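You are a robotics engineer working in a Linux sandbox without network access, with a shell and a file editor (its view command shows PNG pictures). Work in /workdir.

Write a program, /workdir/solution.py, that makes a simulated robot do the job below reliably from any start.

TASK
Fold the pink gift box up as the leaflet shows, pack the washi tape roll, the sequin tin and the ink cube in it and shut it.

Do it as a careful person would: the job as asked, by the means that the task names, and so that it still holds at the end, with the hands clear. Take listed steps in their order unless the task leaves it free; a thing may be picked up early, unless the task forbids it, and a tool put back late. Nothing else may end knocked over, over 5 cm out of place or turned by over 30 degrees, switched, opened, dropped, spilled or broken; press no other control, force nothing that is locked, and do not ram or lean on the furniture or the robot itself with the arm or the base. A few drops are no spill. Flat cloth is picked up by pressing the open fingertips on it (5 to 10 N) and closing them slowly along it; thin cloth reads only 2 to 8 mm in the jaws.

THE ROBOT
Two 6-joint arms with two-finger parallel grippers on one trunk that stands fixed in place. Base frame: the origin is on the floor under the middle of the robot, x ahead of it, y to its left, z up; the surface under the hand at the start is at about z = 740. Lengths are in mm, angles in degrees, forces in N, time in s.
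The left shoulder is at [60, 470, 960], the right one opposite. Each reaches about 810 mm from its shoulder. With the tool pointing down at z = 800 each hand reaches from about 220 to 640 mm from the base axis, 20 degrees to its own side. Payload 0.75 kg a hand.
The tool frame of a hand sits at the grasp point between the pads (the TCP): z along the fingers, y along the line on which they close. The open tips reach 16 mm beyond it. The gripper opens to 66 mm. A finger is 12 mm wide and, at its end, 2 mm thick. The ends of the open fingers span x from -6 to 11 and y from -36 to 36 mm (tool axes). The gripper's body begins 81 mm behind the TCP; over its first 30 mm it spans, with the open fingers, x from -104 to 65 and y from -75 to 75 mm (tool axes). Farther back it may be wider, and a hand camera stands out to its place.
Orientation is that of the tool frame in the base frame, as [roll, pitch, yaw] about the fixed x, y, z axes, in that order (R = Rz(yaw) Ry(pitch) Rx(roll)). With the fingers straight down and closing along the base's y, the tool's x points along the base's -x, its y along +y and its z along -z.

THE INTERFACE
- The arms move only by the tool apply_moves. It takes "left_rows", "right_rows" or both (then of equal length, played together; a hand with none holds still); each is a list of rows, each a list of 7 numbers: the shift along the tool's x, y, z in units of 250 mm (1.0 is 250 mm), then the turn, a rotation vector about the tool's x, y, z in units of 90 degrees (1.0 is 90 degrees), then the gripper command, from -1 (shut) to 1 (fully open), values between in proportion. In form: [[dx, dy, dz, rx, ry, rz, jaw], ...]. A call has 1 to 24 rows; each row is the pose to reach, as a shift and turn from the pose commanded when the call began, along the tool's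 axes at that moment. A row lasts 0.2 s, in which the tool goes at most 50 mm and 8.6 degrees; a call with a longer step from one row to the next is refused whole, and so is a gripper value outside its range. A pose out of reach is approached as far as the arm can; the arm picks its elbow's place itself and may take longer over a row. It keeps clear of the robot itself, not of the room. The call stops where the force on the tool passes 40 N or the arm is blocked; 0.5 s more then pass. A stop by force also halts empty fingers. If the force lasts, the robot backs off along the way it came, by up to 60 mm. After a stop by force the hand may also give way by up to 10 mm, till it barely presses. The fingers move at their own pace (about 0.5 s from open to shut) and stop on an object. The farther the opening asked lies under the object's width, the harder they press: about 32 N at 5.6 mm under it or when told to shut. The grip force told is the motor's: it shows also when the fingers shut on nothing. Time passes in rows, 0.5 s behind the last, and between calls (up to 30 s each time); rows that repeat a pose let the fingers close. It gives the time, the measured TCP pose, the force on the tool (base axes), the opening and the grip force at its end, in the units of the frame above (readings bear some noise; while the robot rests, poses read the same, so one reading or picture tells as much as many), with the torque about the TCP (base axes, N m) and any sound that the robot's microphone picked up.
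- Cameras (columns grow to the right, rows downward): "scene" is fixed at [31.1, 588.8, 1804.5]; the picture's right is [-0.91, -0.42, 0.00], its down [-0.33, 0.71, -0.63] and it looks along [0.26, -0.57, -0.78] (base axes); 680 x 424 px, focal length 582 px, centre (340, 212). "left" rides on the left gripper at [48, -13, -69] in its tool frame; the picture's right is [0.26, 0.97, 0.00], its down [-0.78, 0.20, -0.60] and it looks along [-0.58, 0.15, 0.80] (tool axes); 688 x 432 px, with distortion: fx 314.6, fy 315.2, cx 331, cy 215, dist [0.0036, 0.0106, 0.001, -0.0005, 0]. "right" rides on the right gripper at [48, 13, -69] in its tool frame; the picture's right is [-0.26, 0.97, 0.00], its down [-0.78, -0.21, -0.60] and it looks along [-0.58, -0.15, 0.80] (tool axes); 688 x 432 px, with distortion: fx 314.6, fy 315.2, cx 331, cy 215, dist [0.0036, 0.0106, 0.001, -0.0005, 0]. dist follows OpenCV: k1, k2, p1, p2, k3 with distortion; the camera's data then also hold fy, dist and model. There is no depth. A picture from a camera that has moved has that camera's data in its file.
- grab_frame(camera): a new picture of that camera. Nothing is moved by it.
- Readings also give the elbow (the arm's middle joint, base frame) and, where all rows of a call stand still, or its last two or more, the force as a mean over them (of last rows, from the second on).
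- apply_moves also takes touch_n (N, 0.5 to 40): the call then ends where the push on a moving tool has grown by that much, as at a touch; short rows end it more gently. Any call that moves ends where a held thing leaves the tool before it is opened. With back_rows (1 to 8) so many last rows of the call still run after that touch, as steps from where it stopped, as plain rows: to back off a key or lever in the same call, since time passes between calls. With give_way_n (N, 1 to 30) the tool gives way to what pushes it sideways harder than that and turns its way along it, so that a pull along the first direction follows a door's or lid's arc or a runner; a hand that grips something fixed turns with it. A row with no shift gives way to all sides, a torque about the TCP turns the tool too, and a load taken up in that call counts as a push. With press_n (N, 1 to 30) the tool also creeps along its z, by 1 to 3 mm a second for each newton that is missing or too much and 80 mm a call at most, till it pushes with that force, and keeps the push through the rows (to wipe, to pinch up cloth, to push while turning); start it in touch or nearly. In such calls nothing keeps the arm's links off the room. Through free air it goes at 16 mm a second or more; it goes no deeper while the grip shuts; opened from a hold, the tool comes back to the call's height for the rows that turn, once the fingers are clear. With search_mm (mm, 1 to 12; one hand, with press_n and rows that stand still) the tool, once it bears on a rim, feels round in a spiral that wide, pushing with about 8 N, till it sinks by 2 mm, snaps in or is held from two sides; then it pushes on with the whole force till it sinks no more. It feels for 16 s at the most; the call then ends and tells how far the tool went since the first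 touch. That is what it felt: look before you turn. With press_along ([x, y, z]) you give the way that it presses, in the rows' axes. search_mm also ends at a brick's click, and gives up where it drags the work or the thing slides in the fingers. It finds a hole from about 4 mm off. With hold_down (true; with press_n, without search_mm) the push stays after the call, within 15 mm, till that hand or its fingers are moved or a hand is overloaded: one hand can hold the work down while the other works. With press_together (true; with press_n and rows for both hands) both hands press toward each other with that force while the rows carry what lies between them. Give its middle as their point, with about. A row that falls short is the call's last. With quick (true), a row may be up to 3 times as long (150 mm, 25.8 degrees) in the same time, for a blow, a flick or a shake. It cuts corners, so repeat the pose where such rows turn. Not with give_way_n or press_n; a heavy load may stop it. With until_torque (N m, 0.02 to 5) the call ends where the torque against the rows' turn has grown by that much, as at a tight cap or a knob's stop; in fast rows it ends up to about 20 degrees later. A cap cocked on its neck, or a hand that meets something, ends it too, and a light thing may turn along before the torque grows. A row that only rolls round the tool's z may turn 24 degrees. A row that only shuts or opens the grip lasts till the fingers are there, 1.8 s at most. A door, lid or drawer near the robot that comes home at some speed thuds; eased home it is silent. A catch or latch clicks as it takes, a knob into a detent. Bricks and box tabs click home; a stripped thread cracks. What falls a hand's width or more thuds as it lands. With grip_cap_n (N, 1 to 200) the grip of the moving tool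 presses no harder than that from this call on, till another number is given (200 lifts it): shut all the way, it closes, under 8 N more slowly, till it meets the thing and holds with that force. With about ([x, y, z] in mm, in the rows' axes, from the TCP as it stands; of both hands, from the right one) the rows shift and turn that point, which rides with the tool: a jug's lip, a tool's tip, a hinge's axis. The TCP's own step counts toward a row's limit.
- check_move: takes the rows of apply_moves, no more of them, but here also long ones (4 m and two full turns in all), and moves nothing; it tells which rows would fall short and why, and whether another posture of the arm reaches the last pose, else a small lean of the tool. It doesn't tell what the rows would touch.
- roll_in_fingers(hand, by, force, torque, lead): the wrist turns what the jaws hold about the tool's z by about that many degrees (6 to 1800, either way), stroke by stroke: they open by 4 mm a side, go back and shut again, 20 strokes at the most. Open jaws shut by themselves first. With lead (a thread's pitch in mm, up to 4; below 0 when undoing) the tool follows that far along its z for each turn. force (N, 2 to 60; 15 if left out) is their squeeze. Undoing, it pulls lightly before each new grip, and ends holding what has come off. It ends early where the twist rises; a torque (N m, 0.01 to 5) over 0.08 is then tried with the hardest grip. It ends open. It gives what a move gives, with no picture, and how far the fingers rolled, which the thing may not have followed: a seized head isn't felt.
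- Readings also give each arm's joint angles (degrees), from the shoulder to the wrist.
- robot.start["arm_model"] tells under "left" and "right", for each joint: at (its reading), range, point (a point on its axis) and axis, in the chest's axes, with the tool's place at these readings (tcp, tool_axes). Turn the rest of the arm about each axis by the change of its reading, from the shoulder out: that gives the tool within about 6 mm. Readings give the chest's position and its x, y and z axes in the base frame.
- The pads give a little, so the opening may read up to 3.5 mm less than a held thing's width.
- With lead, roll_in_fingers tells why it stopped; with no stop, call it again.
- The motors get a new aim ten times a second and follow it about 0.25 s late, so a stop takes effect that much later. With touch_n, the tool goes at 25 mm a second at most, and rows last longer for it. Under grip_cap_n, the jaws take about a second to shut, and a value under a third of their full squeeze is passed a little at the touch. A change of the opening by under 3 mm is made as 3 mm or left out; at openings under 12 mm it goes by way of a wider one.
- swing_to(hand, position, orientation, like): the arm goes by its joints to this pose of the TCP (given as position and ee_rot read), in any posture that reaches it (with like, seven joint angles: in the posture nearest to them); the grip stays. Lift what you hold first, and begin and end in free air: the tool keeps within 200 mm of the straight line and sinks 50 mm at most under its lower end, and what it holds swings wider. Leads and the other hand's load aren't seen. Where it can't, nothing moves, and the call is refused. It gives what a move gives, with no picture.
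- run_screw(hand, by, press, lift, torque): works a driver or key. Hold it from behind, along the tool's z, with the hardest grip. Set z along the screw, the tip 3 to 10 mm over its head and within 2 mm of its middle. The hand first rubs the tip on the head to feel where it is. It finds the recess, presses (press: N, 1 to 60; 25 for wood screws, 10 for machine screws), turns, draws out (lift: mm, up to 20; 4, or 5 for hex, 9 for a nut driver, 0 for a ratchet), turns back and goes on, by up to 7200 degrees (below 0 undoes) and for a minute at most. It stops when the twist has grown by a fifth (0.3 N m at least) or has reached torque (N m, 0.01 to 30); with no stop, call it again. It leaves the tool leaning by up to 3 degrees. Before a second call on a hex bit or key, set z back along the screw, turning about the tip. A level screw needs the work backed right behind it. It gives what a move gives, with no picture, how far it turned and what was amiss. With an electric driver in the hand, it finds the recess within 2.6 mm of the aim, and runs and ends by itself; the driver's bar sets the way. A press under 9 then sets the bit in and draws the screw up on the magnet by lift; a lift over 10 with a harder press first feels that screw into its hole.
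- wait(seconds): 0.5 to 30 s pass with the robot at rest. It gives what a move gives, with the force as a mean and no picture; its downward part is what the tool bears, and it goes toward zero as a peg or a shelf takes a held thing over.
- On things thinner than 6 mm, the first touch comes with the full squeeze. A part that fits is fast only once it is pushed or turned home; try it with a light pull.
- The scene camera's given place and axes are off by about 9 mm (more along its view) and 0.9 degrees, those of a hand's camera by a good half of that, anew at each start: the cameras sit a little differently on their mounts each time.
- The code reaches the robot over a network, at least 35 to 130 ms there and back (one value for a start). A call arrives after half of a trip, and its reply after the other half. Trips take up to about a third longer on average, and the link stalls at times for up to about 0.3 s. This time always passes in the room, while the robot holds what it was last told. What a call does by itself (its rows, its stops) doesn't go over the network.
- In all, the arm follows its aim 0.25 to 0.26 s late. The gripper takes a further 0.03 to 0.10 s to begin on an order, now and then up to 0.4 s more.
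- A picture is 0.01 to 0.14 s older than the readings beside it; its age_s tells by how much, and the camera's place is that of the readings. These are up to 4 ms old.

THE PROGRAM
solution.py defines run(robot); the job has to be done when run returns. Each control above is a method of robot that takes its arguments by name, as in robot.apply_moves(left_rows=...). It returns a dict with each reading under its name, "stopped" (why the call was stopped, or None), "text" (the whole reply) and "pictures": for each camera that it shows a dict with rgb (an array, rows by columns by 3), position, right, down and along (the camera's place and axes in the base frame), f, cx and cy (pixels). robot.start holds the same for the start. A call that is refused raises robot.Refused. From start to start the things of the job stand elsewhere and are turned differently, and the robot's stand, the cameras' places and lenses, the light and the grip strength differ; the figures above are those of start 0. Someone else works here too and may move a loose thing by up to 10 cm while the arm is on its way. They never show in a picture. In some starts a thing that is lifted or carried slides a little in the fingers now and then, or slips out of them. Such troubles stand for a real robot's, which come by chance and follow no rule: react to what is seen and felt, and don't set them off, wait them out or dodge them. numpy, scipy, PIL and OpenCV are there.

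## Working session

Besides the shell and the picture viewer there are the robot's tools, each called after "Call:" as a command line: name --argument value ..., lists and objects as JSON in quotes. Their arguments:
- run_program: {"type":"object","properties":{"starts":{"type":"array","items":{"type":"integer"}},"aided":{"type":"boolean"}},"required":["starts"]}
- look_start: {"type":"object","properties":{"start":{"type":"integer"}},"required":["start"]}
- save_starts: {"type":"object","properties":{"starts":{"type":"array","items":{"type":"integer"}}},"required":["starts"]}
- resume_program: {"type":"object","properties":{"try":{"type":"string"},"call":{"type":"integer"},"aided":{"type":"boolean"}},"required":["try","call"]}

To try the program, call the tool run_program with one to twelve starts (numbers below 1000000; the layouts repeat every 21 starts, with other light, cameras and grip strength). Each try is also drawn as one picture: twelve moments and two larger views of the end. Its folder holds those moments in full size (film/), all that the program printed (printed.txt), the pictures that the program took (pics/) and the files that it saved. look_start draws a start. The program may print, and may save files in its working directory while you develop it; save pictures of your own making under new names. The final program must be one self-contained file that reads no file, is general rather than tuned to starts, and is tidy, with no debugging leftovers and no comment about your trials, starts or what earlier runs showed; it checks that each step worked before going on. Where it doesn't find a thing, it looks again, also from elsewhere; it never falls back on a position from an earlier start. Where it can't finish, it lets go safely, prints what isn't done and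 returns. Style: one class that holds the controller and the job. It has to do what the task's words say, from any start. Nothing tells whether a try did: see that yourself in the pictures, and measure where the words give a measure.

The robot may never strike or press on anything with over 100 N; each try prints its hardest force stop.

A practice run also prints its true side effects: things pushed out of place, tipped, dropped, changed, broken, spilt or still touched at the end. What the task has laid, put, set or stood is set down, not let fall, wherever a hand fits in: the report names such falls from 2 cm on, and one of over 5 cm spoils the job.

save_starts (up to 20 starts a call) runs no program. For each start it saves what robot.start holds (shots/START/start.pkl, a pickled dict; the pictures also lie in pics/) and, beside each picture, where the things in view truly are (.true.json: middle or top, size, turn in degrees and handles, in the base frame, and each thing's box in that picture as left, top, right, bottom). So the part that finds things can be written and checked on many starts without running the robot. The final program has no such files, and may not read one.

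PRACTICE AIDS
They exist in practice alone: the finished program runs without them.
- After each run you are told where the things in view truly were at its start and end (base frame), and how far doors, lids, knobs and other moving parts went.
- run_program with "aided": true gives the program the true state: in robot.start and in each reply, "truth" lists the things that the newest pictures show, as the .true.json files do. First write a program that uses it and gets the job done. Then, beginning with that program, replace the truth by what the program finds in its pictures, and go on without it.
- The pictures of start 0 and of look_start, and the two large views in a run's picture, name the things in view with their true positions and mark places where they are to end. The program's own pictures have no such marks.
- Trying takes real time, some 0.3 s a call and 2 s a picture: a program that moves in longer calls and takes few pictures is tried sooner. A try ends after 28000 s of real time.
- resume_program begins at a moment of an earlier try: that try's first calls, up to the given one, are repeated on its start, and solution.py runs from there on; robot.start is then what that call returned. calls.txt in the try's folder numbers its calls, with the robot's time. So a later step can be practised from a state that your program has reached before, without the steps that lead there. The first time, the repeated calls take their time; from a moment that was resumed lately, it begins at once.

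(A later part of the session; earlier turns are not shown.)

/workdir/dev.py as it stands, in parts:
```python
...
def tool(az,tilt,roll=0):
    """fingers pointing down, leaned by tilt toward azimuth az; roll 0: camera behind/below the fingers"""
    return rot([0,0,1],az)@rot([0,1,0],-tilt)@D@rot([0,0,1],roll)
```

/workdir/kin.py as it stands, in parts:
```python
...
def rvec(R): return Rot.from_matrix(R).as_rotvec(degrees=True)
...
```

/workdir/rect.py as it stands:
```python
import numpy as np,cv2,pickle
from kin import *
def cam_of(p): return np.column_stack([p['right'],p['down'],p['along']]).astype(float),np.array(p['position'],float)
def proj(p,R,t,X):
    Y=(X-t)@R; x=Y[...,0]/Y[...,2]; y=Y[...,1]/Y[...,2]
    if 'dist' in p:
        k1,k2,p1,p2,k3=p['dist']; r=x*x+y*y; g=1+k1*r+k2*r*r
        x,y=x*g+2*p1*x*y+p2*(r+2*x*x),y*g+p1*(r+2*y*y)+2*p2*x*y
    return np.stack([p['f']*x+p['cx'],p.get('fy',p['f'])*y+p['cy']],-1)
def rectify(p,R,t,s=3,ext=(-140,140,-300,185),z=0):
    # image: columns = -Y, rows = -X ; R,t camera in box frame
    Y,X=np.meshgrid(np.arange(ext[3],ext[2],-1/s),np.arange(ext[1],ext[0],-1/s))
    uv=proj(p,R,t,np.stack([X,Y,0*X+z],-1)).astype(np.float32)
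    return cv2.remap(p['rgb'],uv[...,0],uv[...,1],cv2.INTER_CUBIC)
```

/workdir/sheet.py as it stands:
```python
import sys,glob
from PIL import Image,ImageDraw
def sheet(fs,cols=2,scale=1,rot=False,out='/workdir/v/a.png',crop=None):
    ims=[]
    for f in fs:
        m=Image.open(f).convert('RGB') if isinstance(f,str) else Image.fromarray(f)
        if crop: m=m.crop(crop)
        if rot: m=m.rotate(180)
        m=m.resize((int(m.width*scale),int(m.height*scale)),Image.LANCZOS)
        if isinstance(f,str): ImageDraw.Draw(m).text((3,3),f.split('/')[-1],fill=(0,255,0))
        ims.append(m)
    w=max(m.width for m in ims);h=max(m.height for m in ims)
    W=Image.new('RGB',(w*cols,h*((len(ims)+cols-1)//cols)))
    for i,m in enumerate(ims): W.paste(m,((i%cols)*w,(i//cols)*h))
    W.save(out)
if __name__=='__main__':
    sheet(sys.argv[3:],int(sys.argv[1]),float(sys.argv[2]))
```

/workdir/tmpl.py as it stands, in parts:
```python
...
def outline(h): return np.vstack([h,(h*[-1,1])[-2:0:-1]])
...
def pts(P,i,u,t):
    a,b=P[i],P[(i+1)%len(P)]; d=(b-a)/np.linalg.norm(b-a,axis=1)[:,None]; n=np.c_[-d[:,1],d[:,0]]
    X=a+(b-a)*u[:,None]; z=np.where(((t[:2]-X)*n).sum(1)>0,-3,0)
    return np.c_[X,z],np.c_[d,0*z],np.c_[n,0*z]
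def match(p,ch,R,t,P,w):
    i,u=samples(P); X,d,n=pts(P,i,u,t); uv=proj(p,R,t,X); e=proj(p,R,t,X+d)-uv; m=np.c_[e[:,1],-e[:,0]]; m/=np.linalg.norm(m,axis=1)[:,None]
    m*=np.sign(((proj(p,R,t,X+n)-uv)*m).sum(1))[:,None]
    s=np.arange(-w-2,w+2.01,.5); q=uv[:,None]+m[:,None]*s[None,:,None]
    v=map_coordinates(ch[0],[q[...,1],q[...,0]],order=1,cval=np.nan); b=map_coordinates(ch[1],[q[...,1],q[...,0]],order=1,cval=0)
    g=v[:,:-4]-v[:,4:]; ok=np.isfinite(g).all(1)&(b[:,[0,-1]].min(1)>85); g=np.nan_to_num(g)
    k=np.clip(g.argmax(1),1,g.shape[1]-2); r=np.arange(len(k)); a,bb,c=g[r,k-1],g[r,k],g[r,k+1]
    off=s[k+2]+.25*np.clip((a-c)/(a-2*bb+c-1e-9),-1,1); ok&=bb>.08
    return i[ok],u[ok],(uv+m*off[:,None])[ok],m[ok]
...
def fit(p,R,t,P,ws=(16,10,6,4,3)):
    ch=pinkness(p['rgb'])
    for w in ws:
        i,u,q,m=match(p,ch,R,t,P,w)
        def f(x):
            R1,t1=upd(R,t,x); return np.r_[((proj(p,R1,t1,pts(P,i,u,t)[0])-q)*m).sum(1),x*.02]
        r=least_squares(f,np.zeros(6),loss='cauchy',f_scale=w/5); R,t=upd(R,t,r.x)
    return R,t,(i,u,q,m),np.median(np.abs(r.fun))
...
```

View /workdir/v/a.png

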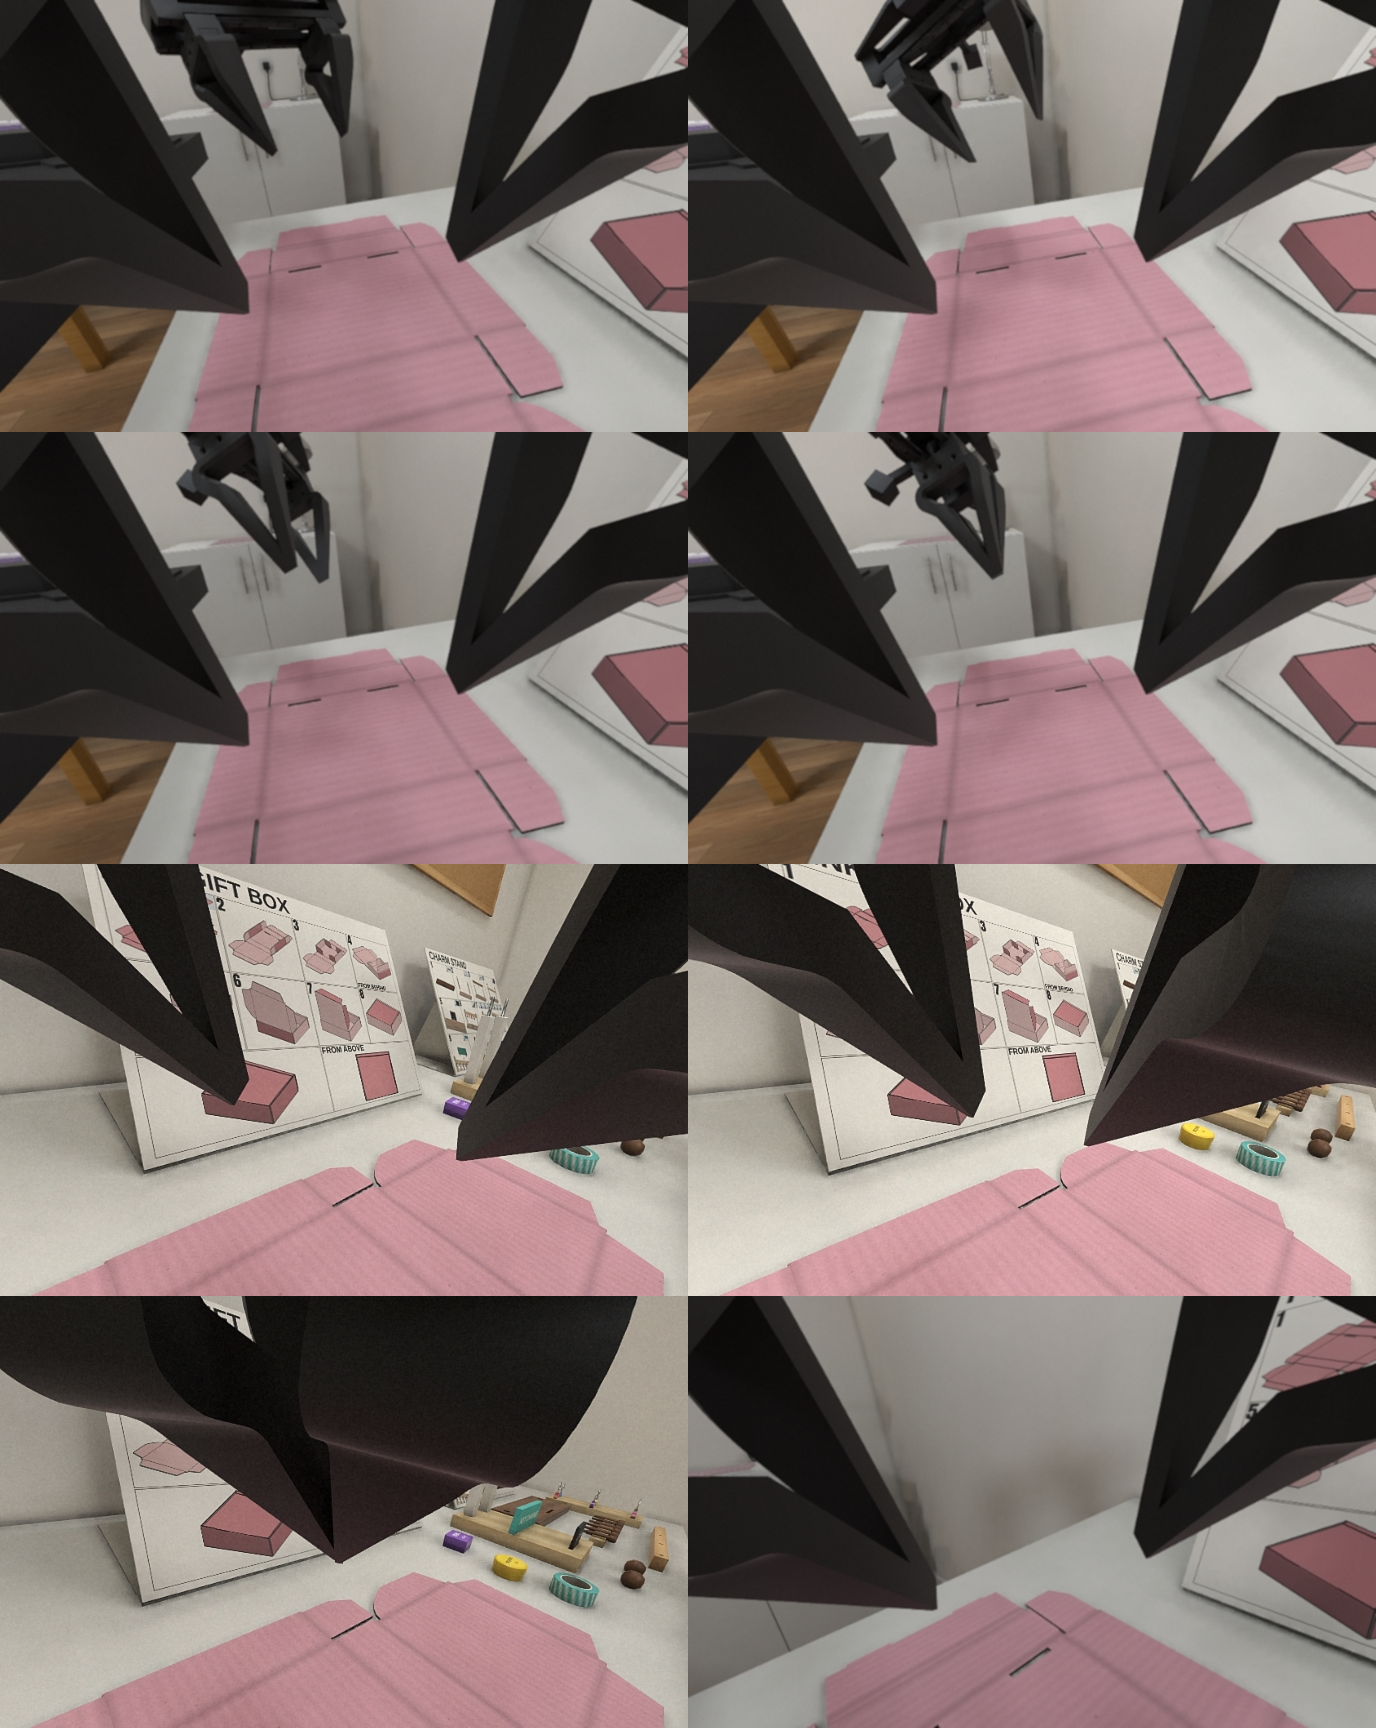

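```bash
cd /workdir; python3 - <<'E'
import re
s=open('tmpl.py').read()
s=re.sub(r"half=np.array.*\n","half=np.array([(0,166.3),(26,166.3),(28,168.8),(62,168.8),(64,166.3),(76.7,166.3),(79,118),(81.5,118),(81.5,70),(84.5,70),(84.5,126.8),(115.6,126.8),(124.6,106.8),(124.6,69),(126.6,69),(126.6,-69),(124.6,-69),(124.6,-101),(114.5,-120),(84.5,-120),(84.5,-70),(81.5,-70),(81.5,-116),(78,-116),(78,-122),(87,-125),(99,-135),(108,-148),(114,-163),(114,-227),(78.5,-240.6),(78.5,-249),(72,-249.8),(60,-285),(0,-285)],float)\n",s)
s=s.replace("(b[:,[0,-1]].min(1)>85)","(b[:,[0,-1]].min(1)>70)")
open('tmpl.py','w').write(s)
E
cat > an1.py <<'E'
from tmpl import *
np.set_printoptions(precision=1,suppress=True,linewidth=200)
P=outline(half); out={}
for st,c,yaw in ((0,[348,64,743.],-5),(3,[416,35,743.],-1),(5,[474,34,743.],-25)):
    L=pickle.load(open(f'runs/005_start{st}/log.pkl','rb')); B=rot([0,0,1],yaw); c=np.array(c)
    for k,e in enumerate(L):
        h=e['cam']
        if h=='scene' or (k%18<5 and k<36): continue
        p=e['pic']; R,t=cam_of(p); R,t=B.T@R,B.T@(t-c); R1,t1,M,md=fit(p,R,t,P,(30,20,14,10,6,4,3))
        tp=np.array(e['read'][h+'_position']); Rt=eul(e['read'][h+'_ee_rot'])
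        loc=R.T@(B.T@(tp-c)-t); tt=B@(R1@loc+t1)+c
        q=np.array(e['read'][h+'_joint angles'])[[0,1,3,4,5,6]]
        out.setdefault((st,h),[]).append(dict(q=q,M=M,R=R1,t=t1,p=p,tp=tp,Rt=Rt,md=md,B=B,c=c,F=e['read'][h+'_contact_force']))
        if st==3 or k%3==0: print(st,h[0],len(M[0]),round(md,2),'dTCP',tt-tp,'dR(tool)',Rt.T@B@rvec(R1@R.T),'q',q.round())
pickle.dump(out,open('an1.pkl','wb'))
E
python3 an1.py
```

```text
0 l 213 0.14 dTCP [-3.8  4.4 -1.7] dR(tool) [ 1.4 -0.6 -2.4] q [ 37.  24. 115.  34.  34. -77.]
0 l 190 0.15 dTCP [ 0.7 11.1 -6.1] dR(tool) [ 0.8  0.7 -2.3] q [ 65.  23. 105. -15.  27. -31.]
0 l 191 0.11 dTCP [ 2.2  8.  -4.3] dR(tool) [-1.   1.  -2.6] q [ 70.  20. 121. -58.  21.  45.]
0 l 162 0.23 dTCP [-4.7  4.4 -3.5] dR(tool) [ 0.9 -0.5 -2.2] q [ 56.  26. 104.  57.  26. -78.]
0 r 124 0.25 dTCP [  21.7 -139.   -68. ] dR(tool) [ 44.9 -65.6  25.6] q [ 59.  42.  77. -27.  34.  95.]
0 r 134 0.13 dTCP [  3.   10.6 -14.4] dR(tool) [ 4.9 -2.  -7.1] q [ 57.  38.  84. -14.  43.  26.]
0 r 87 0.18 dTCP [ 1.7  6.6 -8.7] dR(tool) [ 0.8 -6.  -8.7] q [52. 47. 69. -9. 46. 53.]
0 r 116 0.11 dTCP [-0.3 14.7 -7.6] dR(tool) [ 2.9  0.6 -6.3] q [ 66.  31. 100. -11.  30.  32.]
0 r 241 0.2 dTCP [-11.3   6.6 -11. ] dR(tool) [ 0.5  3.6 -6.1] q [ 36.  20.  99.  33.  47. -74.]
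3 l 199 0.11 dTCP [-4.4 -5.7 -0.7] dR(tool) [-1.2 -1.4 -1.3] q [ 46.  23.  99.  19.  25. -30.]
3 l 236 0.13 dTCP [-3.6 -4.4 -4.6] dR(tool) [-2.  -0.1 -1.5] q [ 35.  33.  97.  28.  43. -71.]
3 l 169 0.21 dTCP [ -8.1 -10.1  -0.7] dR(tool) [ 0.5 -1.  -1.5] q [ 50.  39.  83. -26.  25.  34.]
3 l 162 0.25 dTCP [-4.2 -9.6 -3.9] dR(tool) [-0.6 -1.5 -1.4] q [46. 31. 98.  7. 37. -9.]
3 l 222 0.14 dTCP [-6.7 -6.9 -3.3] dR(tool) [-1.4 -0.8 -1.3] q [ 59.  32.  89.  -8.  33. -43.]
3 l 233 0.13 dTCP [-5.3 -2.3 -2.8] dR(tool) [-2.1 -0.  -1.4] q [ 39.  42.  71.   4.  51. -68.]
3 l 157 0.09 dTCP [-3.7 -2.4 -4.1] dR(tool) [-2.2  0.9 -1.3] q [  49.   44.   70.   26.   43. -101.]
3 l 217 0.11 dTCP [-10.9  -9.3  -4.9] dR(tool) [ 0.6 -1.1 -1.5] q [ 62.  27. 108. -44.  21.  24.]
3 l 207 0.24 dTCP [-5.3 -5.1 -3.5] dR(tool) [-2.  -0.9 -1.1] q [ 49.  39.  75.  12.  40. -54.]
3 l 293 0.18 dTCP [-3.7 -3.1 -3.9] dR(tool) [-2.   0.4 -1.3] q [ 46.  24. 103.  16.  41. -86.]
3 l 173 0.19 dTCP [-5.5 -5.6 -3.9] dR(tool) [-2.5 -0.2 -1.2] q [ 51.  36.  85.  46.  35. -70.]
3 l 157 0.14 dTCP [-4.1 -6.7 -1.8] dR(tool) [-1.3 -1.4 -1.2] q [ 54.  40.  81.  38.  28. -30.]
3 l 244 0.12 dTCP [-4.9 -4.7 -4.2] dR(tool) [-1.7 -0.7 -1.4] q [ 48.  30.  90.  16.  51. -56.]
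3 r 146 0.14 dTCP [-1.5 -2.2  4.5] dR(tool) [ 0.4 -0.7 -2.9] q [ 51.  32.  84.   9.  31. -15.]
3 r 99 0.16 dTCP [10.8 27.  46.3] dR(tool) [ 5.  13.7  1.9] q [ 51.  45.  71. -19.  34.  82.]
3 r 56 0.13 dTCP [-7.5  3.3  7. ] dR(tool) [ 2.8  0.2 -2. ] q [ 55.  58.  45.  -7.  41. -23.]
3 r 140 0.15 dTCP [-2.8  4.1 10.6] dR(tool) [ 1.5  0.9 -2.2] q [ 43.  37.  80.  -1.  41. -20.]
3 r 131 0.15 dTCP [ 1.4  3.5 -5.8] dR(tool) [ 3.7 -4.  -3.3] q [48. 41. 78. -9. 44. 14.]
3 r 123 0.12 dTCP [-2.1  0.1  5.5] dR(tool) [ 0.8  0.5 -3. ] q [ 56.  40.  86.  27.  28. -54.]
3 r 79 0.14 dTCP [-5.3  5.5  9.8] dR(tool) [ 1.9  2.2 -2. ] q [ 50.  52.  52.   2.  47. -42.]
3 r 127 0.16 dTCP [-3.2  0.7  2.2] dR(tool) [ 0.2 -4.4 -3.4] q [45. 52. 59. -4. 51. 43.]
3 r 152 0.13 dTCP [-3.8  1.5  5.8] dR(tool) [ 1.3  0.3 -2.6] q [ 43.  37.  93.  25.  22. -43.]
3 r 124 0.17 dTCP [-2.1  1.1  6.4] dR(tool) [ 1.7 -0.3 -2.2] q [ 56.  56.  44.  -0.  55. -16.]
3 r 151 0.1 dTCP [-2.1  2.6  5.5] dR(tool) [ 1.  -1.  -2.8] q [56. 32. 98. -4. 30. 16.]
3 r 133 0.14 dTCP [-0.8  1.5  5.2] dR(tool) [ 1.5  0.8 -2.4] q [ 49.  54.  56.   5.  53. -61.]
3 r 109 0.21 dTCP [-5.2  0.7  4.9] dR(tool) [ 1.7  1.9 -1.8] q [ 52.  55.  54.  19.  49. -84.]
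3 r 261 0.18 dTCP [ 0.1 -1.5  2.7] dR(tool) [ 1.   1.2 -2.5] q [ 36.  20.  99.  33.  47. -73.]
3 r 256 0.18 dTCP [-0.1 -1.2  2.5] dR(tool) [ 1.   1.2 -2.5] q [ 36.  20.  99.  33.  47. -73.]
3 r 255 0.19 dTCP [-0.2 -1.3  2.4] dR(tool) [ 1.   1.2 -2.5] q [ 36.  20.  99.  33.  47. -73.]
3 r 259 0.18 dTCP [-0.2 -1.2  2.4] dR(tool) [ 1.   1.2 -2.5] q [ 36.  20.  99.  33.  47. -73.]
5 l 210 0.14 dTCP [-0.4 -7.  -1.9] dR(tool) [-2.1 -2.2 -2.4] q [ 31.  41.  82.  26.  51. -71.]
5 l 186 0.15 dTCP [-1.7 -7.7 -0.5] dR(tool) [-1.7 -2.1 -2.7] q [ 53.  38.  78.  -2.  37. -53.]
5 l 214 0.18 dTCP [ -4.4 -10.3  -3.2] dR(tool) [-0.3 -2.4 -3.2] q [ 56.  31. 100. -31.  21.   6.]
5 l 142 0.14 dTCP [ 1.3 -6.4  2.4] dR(tool) [-2.6 -2.1 -2.3] q [ 46.  43.  72.  43.  42. -68.]
5 r 108 0.1 dTCP [-1.4  2.5 -5.2] dR(tool) [ 0.3 -1.9 -2.6] q [ 46.  54.  53. -12.  41.  71.]
5 r 135 0.14 dTCP [ 4.7  1.4 -2.5] dR(tool) [ 0.3 -0.2 -1.9] q [ 51.  46.  74.  27.  35. -57.]
5 r 179 0.16 dTCP [ 4.9 -0.8 -3.6] dR(tool) [-0.2 -0.2 -1.8] q [50. 38. 89.  0. 34.  7.]
5 r 118 0.24 dTCP [ 0.3  3.6 -4.7] dR(tool) [ 1.1 -0.7 -1. ] q [50. 68. 24.  1. 65. 51.]
5 r 275 0.17 dTCP [ 4.1  3.7 -2.8] dR(tool) [ 0.5  0.  -1.9] q [ 36.  21.  99.  33.  47. -73.]
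```

```bash
cd /workdir; cat > an2.py <<'E'
from tmpl import *
np.set_printoptions(precision=1,suppress=True,linewidth=200)
P=outline(half); out=pickle.load(open('an1.pkl','rb'))
for (st,h),V in out.items():
    s=pickle.load(open(f'shots/{st}/start.pkl','rb')); K=Kin(s,h)
    V=[v for v in V if len(v['M'][0])>105 and np.linalg.norm(v['B']@v['t']+v['c']-v['p']['position'])<35]
    for mode in (0,1):
        def campose(v,x):
            p0,R0,Pj,A=K.fk(v['q'],True); dq=x[:6].copy()
            if mode:
                m=[(.8,(Pj[1]+Pj[2])/2,1),(.9,(Pj[2]+Pj[4])/2,2),(1.0,Pj[4]+(p0-Pj[4])*.4,5)]
                tau=np.array([sum(np.cross(c-Pj[j],[0,0,-9.81*w])@A[j]/1000 for w,c,k in m if k>=j) for j in range(6)])
                dq[[1,2,3,4]]+=x[15:19]*tau[[1,2,3,4]]
            p1,R1=K.fk(v['q']+dq); dR=R1@R0.T
            R,t=cam_of(v['p']); t=p1+dR@(t-p0); R=dR@R
            t=t+R1@x[6:9]; R=R1@Rot.from_rotvec(x[9:12],degrees=True).as_matrix()@R1.T@R
            B=v['B']@rot([0,0,1],x[14]); return B.T@R,B.T@(t-v['c']-[x[12],x[13],0])
        def f(x):
            r=[]
            for v in V:
                R,t=campose(v,x); i,u,q,m=v['M']; r.append(((proj(v['p'],R,t,pts(P,i[::3],u[::3],v['t'])[0])-q[::3])*m[::3]).sum(1))
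            return np.r_[np.concatenate(r),x[:6]/2,x[6:9]/3,x[9:12]/.4,x[12:15]/.3,x[15:]/1]
        r=least_squares(f,np.zeros(19),loss='soft_l1',f_scale=.5); x=r.x
        print(st,h,len(V),'med px %.2f 90%% %.2f'%tuple(np.percentile(np.abs(r.fun),[50,90])),'dq',x[:6],'cam',x[6:9],x[9:12],x[12:15],x[15:] if mode else '')
        if mode:
            E=[]
            for v in V:
                R,t=campose(v,x); loc=cam_of(v['p'])[0].T@(v['tp']-v['p']['position']); E.append(v['R']@loc+v['t']-R@loc-t)
            print('    tcp resid med',np.median(np.abs(E),0),'max',np.abs(E).max(0))
E
python3 an2.py
```

```text
0 left 13 med px 0.31 90% 1.21 dq [-0.7  0.5 -0.4  0.7  1.4  1.3] cam [ 4.6 -5.2 -0.3] [-0.  -0.5 -0.1] [-0.2  1.1  0.3] 
0 left 13 med px 0.24 90% 1.15 dq [-0.7  0.9 -1.1  0.7  1.5  1.3] cam [ 4.6 -4.8 -0.3] [ 0.  -0.5 -0.1] [-0.  -0.   0.1] [-0.   0.1  0.5 -0.3]
    tcp resid med [0.5 0.9 0.4] max [2.  1.8 2.9]
0 right 12 med px 0.33 90% 1.64 dq [ 0.7  0.3 -0.  -3.6  0.7 -2.5] cam [-5.5  8.6  7. ] [ 0.9  0.7 -0.1] [-0.1 -3.8 -0.4] 
0 right 12 med px 0.31 90% 1.52 dq [ 0.6 -0.7  0.7 -3.6  0.4 -2.4] cam [-5.5  8.4  8.7] [ 0.9  0.7 -0.1] [-0.1 -5.1 -0.6] [ 0.  -0.  -0.1  0.3]
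    tcp resid med [0.5 0.4 0.7] max [2.7 3.9 6.9]
3 left 13 med px 0.25 90% 1.07 dq [ 0.9  0.4 -0.3  0.2 -2.1  1.2] cam [-0.5 -4.4  3.4] [-0.2  0.6  0. ] [ 0.4 -6.3 -0.9] 
3 left 13 med px 0.24 90% 1.08 dq [ 0.9  0.4 -0.3  0.2 -2.   1.2] cam [-0.4 -4.5  3.2] [-0.2  0.6  0. ] [ 0.4 -6.2 -0.9] [ 0.  -0.   0.2 -0.1]
    tcp resid med [0.3 0.7 0.5] max [2.1 1.8 1.9]
3 right 14 med px 0.26 90% 1.05 dq [ 0.8 -0.   0.  -2.  -0.7 -0.4] cam [-0.6 -0.4 -5. ] [0.4 0.1 0. ] [-0. -0. -0.] 
3 right 14 med px 0.24 90% 0.99 dq [ 0.8  0.4 -0.6 -2.  -0.6 -0.3] cam [-0.4  0.  -5.7] [ 0.4  0.1 -0. ] [0.1 0.1 0. ] [-0.   0.1 -0.1 -0.3]
    tcp resid med [0.8 0.7 0.6] max [ 3.   3.9 12.3]
5 left 13 med px 0.35 90% 1.28 dq [-0.5  0.3 -0.5  1.6 -2.   0.5] cam [-1.4 -2.4  6.2] [-0.4 -0.3 -0. ] [ 9.4 -0.3 -0.5] 
5 left 13 med px 0.34 90% 1.29 dq [-0.6  0.1 -0.6  1.7 -2.   0.4] cam [-1.4 -2.2  7. ] [-0.4 -0.3 -0. ] [ 9.4 -0.3 -0.4] [ 0.   0.1  0.3 -0. ]
    tcp resid med [0.9 1.  0.7] max [2.7 4.9 2.7]
5 right 17 med px 0.30 90% 1.11 dq [ 0.   0.   0.1  0.1 -0.4 -1.8] cam [-0.3 -4.7  4.1] [-0.  0. -0.] [ 0.1  0.1 -0.1] 
5 right 17 med px 0.30 90% 1.13 dq [ 0.  -0.1  0.1  0.1 -0.4 -1.7] cam [-0.3 -4.5  3.9] [ 0.  0. -0.] [-0.1 -0.  -0.2] [ 0.   0.  -0.3 -0.3]
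    tcp resid med [1.6 0.7 0.4] max [7.  6.8 6.5]
```

```bash
cd /workdir
cat > an3.py <<'E'
from tmpl import *
np.set_printoptions(precision=1,suppress=True,linewidth=200)
ims=[]
for st in (0,3):
    L=pickle.load(open(f'runs/005_start{st}/log.pkl','rb'))
    for h,o in (('left',0),('right',18)):
        m=np.max([e['pic']['rgb'] for e in L[o+5:o+18]],0)
        ims.append(np.clip((m/255.)**.6*255,0,255).astype(np.uint8))
        print([e['read'][h+'_opening'] for e in L[o:o+6]])
sheet(ims,2,2,crop=(130,90,560,290))
E
python3 an3.py
```

```text
[66.1, 50.2, 33.1, 17.1, 0.0, 66.1]
[66.1, 50.2, 33.1, 17.1, 0.0, 65.7]
[66.1, 50.1, 33.0, 16.0, 0.0, 66.1]
[66.1, 50.1, 33.0, 17.1, 0.0, 66.1]
```

View /workdir/v/a.png

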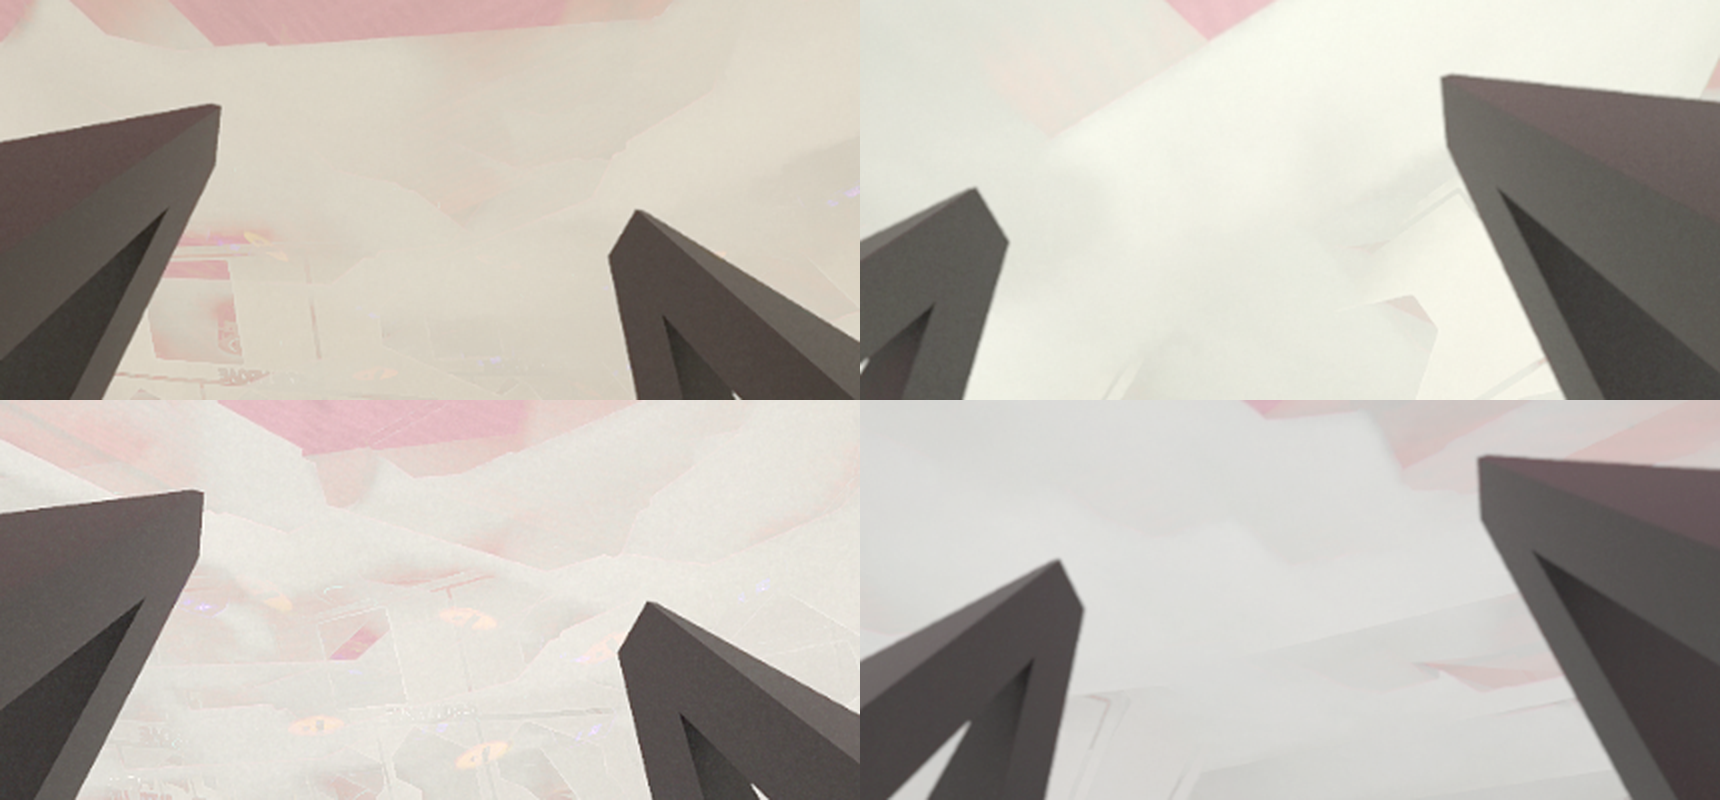

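```bash
cd /workdir; cat > an4.py <<'E'
from tmpl import *
np.set_printoptions(precision=2,suppress=True,linewidth=200)
def fpts(g,th):
    a1,a2,zt,t,k1,k2,k3,dg=th; X=[];Dd=[];N=[]
    for s in (-1,1):
        y=s*(g+dg)
        for u in np.arange(2,24,2): X.append([-a1-k1*u,y,zt-u]); Dd.append([-k1,0,-1]); N.append([-1,0,0])
        for u in np.linspace(.2,.8,8): X.append([-a1+(a1+a2)*u,y,zt]); Dd.append([1,0,0]); N.append([0,0,1])
        for u in np.arange(2,24,2): X.append([a2+k2*u,y+s*(t+k3*u),zt-u]); Dd.append([k2,s*k3,-1]); N.append([1,0,0])
    return np.array(X),np.array(Dd,float),np.array(N,float)
def fmatch(p,gray,R,t,g,th,w):
    X,d,n=fpts(g,th); uv=proj(p,R,t,X); e=proj(p,R,t,X+d*.1)-uv; m=np.c_[e[:,1],-e[:,0]]; m/=np.linalg.norm(m,axis=1)[:,None]
    m*=np.sign(((proj(p,R,t,X+n*.1)-uv)*m).sum(1))[:,None]
    s=np.arange(-w-2,w+2.01,.5); q=uv[:,None]+m[:,None]*s[None,:,None]
    v=map_coordinates(gray,[q[...,1],q[...,0]],order=1); gg=v[:,4:]-v[:,:-4]
    gg=gg*(v[:,:-4]<110)
    k=np.clip(gg.argmax(1),1,gg.shape[1]-2); r=np.arange(len(k)); a,bb,c=gg[r,k-1],gg[r,k],gg[r,k+1]
    off=s[k+2]+.25*np.clip((a-c)/(a-2*bb+c-1e-9),-1,1)
    return bb>25,uv+m*off[:,None],m
th=np.array([6,6,16,2,.3,.3,.25,0.])
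data=[]; cams=[]
def loc(e,h):
    p=e['pic']; R,t=cam_of(p); Rt=eul(e['read'][h+'_ee_rot']); return Rt.T@R,Rt.T@(t-e['read'][h+'_position'])
pri={(0,'left'):[4.6,-5,-.3,0,-.5,-.1],(0,'right'):[-5.5,8.5,7.5,.9,.7,-.1],(3,'left'):[-.5,-4.4,3.3,-.2,.6,0],(3,'right'):[-.5,-.2,-5.3,.4,.1,0],(5,'left'):[-1.4,-2.3,6.5,-.4,-.3,0],(5,'right'):[-.3,-4.6,4,0,0,0]}
for st in (0,3,5):
    L=pickle.load(open(f'runs/005_start{st}/log.pkl','rb'))
    for h,o in (('left',0),('right',18)):
        Rs=[loc(e,h) for e in L[o:o+18]]; R=Rot.from_matrix([r[0] for r in Rs]).mean().as_matrix(); t=np.mean([r[1] for r in Rs],0)
        print(st,h,t,np.std([r[1] for r in Rs],0),R.T.ravel()*100)
        cams.append((R,t,np.array(pri[st,h])))
        data.append((len(cams)-1,L[o]['pic'],np.max([e['pic']['rgb'] for e in L[o+5:o+18]],0).mean(-1),33.05))
        for k in (1,2): data.append((len(cams)-1,L[o]['pic'],L[o+k]['pic']['rgb'].mean(-1),L[o+k]['read'][h+'_opening']/2))
x=np.r_[th,np.concatenate([c[2] for c in cams])]
def cp(x,k):
    R,t,_=cams[k]; z=x[8+6*k:14+6*k]; return Rot.from_rotvec(z[3:],degrees=True).as_matrix()@R,t+z[:3]
for w in (25,15,8,4,3):
    M=[fmatch(p,g,*cp(x,k),op,x[:8],w) for k,p,g,op in data]
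    def f(x):
        r=[(((proj(p,*cp(x,k),fpts(op,x[:8])[0])-q)*m).sum(1))[ok] for (k,p,g,op),(ok,q,m) in zip(data,M)]
        r=np.concatenate(r); r=np.sign(r)*np.sqrt(np.log1p((r*4/w)**2))*w/4
        return np.r_[r,np.concatenate([(x[8+6*k:14+6*k]-c[2])/[1,1,1.5,.15,.15,.15] for k,c in enumerate(cams)]),(x[:8]-th)/5]
    r=least_squares(f,x); x=r.x; print(w,np.median(np.abs(r.fun)),x[:8])
print(x[8:].reshape(-1,6)); print(x[8:].reshape(-1,6)-[c[2] for c in cams])
E
python3 an4.py
```

```text
0 left [ 47.71 -12.31 -70.14] [0.44 0.27 0.14] [ 25.59  96.67   0.24 -77.52  20.67 -59.7  -57.76  15.09  80.23]
0 right [ 47.47  12.89 -68.88] [0.4  0.31 0.18] [-25.76  96.62   0.04 -77.67 -20.69 -59.49 -57.47 -15.36  80.38]
3 left [ 47.85 -12.61 -70.42] [0.39 0.4  0.24] [ 25.5   96.69   0.06 -77.59  20.5  -59.66 -57.7   15.17  80.26]
3 right [ 47.63  13.15 -68.98] [0.57 0.3  0.17] [-25.68  96.65   0.02 -77.56 -20.6  -59.67 -57.67 -15.34  80.24]
5 left [ 46.89 -12.47 -69.76] [0.4  0.46 0.32] [ 25.57  96.68  -0.01 -77.6   20.52 -59.64 -57.65  15.26  80.27]
5 right [ 47.98  12.06 -69.21] [0.4  0.28 0.19] [-25.71  96.64  -0.   -77.51 -20.62 -59.72 -57.72 -15.35  80.21]
25 0.4743526775568222 [ 2.79  7.66 18.65 -0.28  0.14  0.23  0.34  1.19]
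15 0.30716868307657413 [ 2.52  8.05 17.26  0.2   0.16  0.22  0.4   0.57]
8 0.2797746225675741 [ 2.34  8.08 16.95  0.5   0.17  0.22  0.4   0.49]
4 0.2363982268301417 [ 2.08  8.06 16.46  1.13  0.18  0.21  0.42  0.34]
3 0.2121761305122546 [ 1.97  8.09 16.26  1.28  0.19  0.21  0.43  0.28]
[[ 4.72 -4.81  0.37  0.18 -0.47 -0.36]
 [-5.4   7.2   6.37  0.81  0.64 -0.12]
 [-0.82 -3.27  4.35 -0.    0.58 -0.25]
 [-0.6  -1.16 -5.66  0.44  0.1  -0.08]
 [-1.22 -1.69  6.42 -0.31 -0.28 -0.11]
 [-0.52 -4.1   3.82 -0.1   0.02  0.03]]
[[ 0.12  0.19  0.67  0.18  0.03 -0.26]
 [ 0.1  -1.3  -1.13 -0.09 -0.06 -0.02]
 [-0.32  1.13  1.05  0.2  -0.02 -0.25]
 [-0.1  -0.96 -0.36  0.04 -0.   -0.08]
 [ 0.18  0.61 -0.08  0.09  0.02 -0.11]
 [-0.22  0.5  -0.18 -0.1   0.02  0.03]]
```

```bash
cd /workdir
cat > an5.py <<'E'
from tmpl import *
np.set_printoptions(precision=2,suppress=True,linewidth=200)
for st in (0,3,5):
    L=pickle.load(open(f'runs/005_start{st}/log.pkl','rb')); s=pickle.load(open(f'shots/{st}/start.pkl','rb'))
    for h,o in (('left',0),('right',18)):
        K=Kin(s,h); prev=None; E=[];S=[]; G=[]
        for e in L[o+5:o+18]:
            q=np.array(e['read'][h+'_joint angles'])[[0,1,3,4,5,6]]
            qm,_=K.ik(np.array(e['read'][h+'_position']),eul(e['read'][h+'_ee_rot']),q)
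            qc,_=K.ik(*e['cmd'][h],q); G.append(qm-q)
            if prev is not None:
                E.append(qm-qc); S.append(qc-prev)
                if st==3 and h=='left': print(qc-prev,qm-qc,e['read'][h+'_contact_force'])
            prev=qc
        E=np.array(E);S=np.array(S)
        pos=np.array([np.median(E[S[:,j]>2,j]) for j in range(6)]); neg=np.array([np.median(E[S[:,j]<-2,j]) for j in range(6)])
        print(st,h,'b',(neg-pos)/2,'bias',(neg+pos)/2, 'qm-q',np.abs(G).max(0))
E
python3 an5.py
```

```text
0 left b [ 0.14  0.74  0.44 -0.    0.1   0.12] bias [ 0.02  0.04  0.15  0.29 -0.14 -0.2 ] qm-q [0.08 0.11 0.12 0.15 0.13 0.23]
0 right b [0.   0.82 0.5  0.27 0.12 0.02] bias [-0.14  0.92 -0.02 -1.04  0.17  0.32] qm-q [0.07 0.07 0.14 0.13 0.12 0.13]
[-10.85  10.5   -2.45   7.91  17.87 -41.89] [ 0.14 -0.58  0.42  0.49  0.11 -0.04] [-4.8, 2.9, 1.2]
[ 15.29   5.91 -13.53 -53.31 -18.13 105.48] [ 0.14 -0.6   0.65  0.53 -0.15 -0.2 ] [-4.7, 5.2, 1.6]
[ -3.86  -9.76  15.85  32.38  12.61 -42.55] [ 0.19  0.91 -0.25  0.19 -0.57 -0.17] [5.2, -4.7, -3.4]
[ 12.44   2.75 -10.34 -14.05  -4.87 -34.69] [-0.04 -0.6   0.55  0.08  0.25  0.39] [-2.3, 5.9, 1.5]
[-19.28   9.98 -17.82  11.03  18.94 -24.95] [-0.17 -0.62  0.71  0.28 -0.33 -0.43] [-7.1, 6.1, 0.4]
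[  9.3    2.39  -1.45  23.17  -8.88 -33.58] [ 0.18 -0.57  0.56 -0.45  0.04  0.33] [-4.6, 6.2, 1.1]
[ 13.7  -18.89  39.54 -69.72 -21.11 124.68] [-0.1   0.8  -0.36 -0.6  -0.21  0.76] [3.3, -5.7, -3.4]
[-13.35  13.16 -33.84  55.18  18.17 -77.41] [-0.12 -0.48  0.43 -0.3  -0.01  0.28] [-4.8, 5.7, 0.8]
[ -3.26 -16.33  28.98   3.91   1.63 -32.03] [ 0.2   1.02 -0.49  0.27 -0.3  -0.02] [4.0, -4.5, -3.7]
[  5.64  13.73 -18.99  30.82  -7.34  17.05] [-0.11 -0.55  0.33 -0.69  0.67 -0.13] [-4.8, 5.1, 2.5]
[ 2.14  3.64 -3.69 -9.04 -6.3  39.83] [-0.14 -0.5   0.24 -0.06  0.58 -0.08] [-4.7, 4.6, 1.4]
[ -6.19 -11.05   9.03 -22.81  23.96 -26.7 ] [ 0.13  1.04 -0.37  0.58 -0.4  -0.04] [6.5, -6.6, -2.0]
3 left b [ 0.1   0.77  0.39 -0.06  0.24  0.04] bias [ 0.04  0.19  0.03  0.13 -0.09 -0.07] qm-q [0.06 0.06 0.08 0.14 0.13 0.18]
3 right b [0.02 0.82 0.44 0.05 0.19 0.2 ] bias [-0.13  0.76 -0.14 -0.48  0.17  0.07] qm-q [0.06 0.08 0.15 0.18 0.14 0.22]
5 left b [0.07 0.89 0.53 0.05 0.17 0.44] bias [-0.03  0.4  -0.02  0.7   0.01 -0.45] qm-q [0.06 0.13 0.18 0.13 0.19 0.11]
5 right b [ 0.13  0.54 -0.23  0.41  0.08  0.46] bias [ 0.    1.39 -1.19 -0.47  0.71  0.24] qm-q [0.07 0.08 0.19 0.11 0.13 0.13]
```

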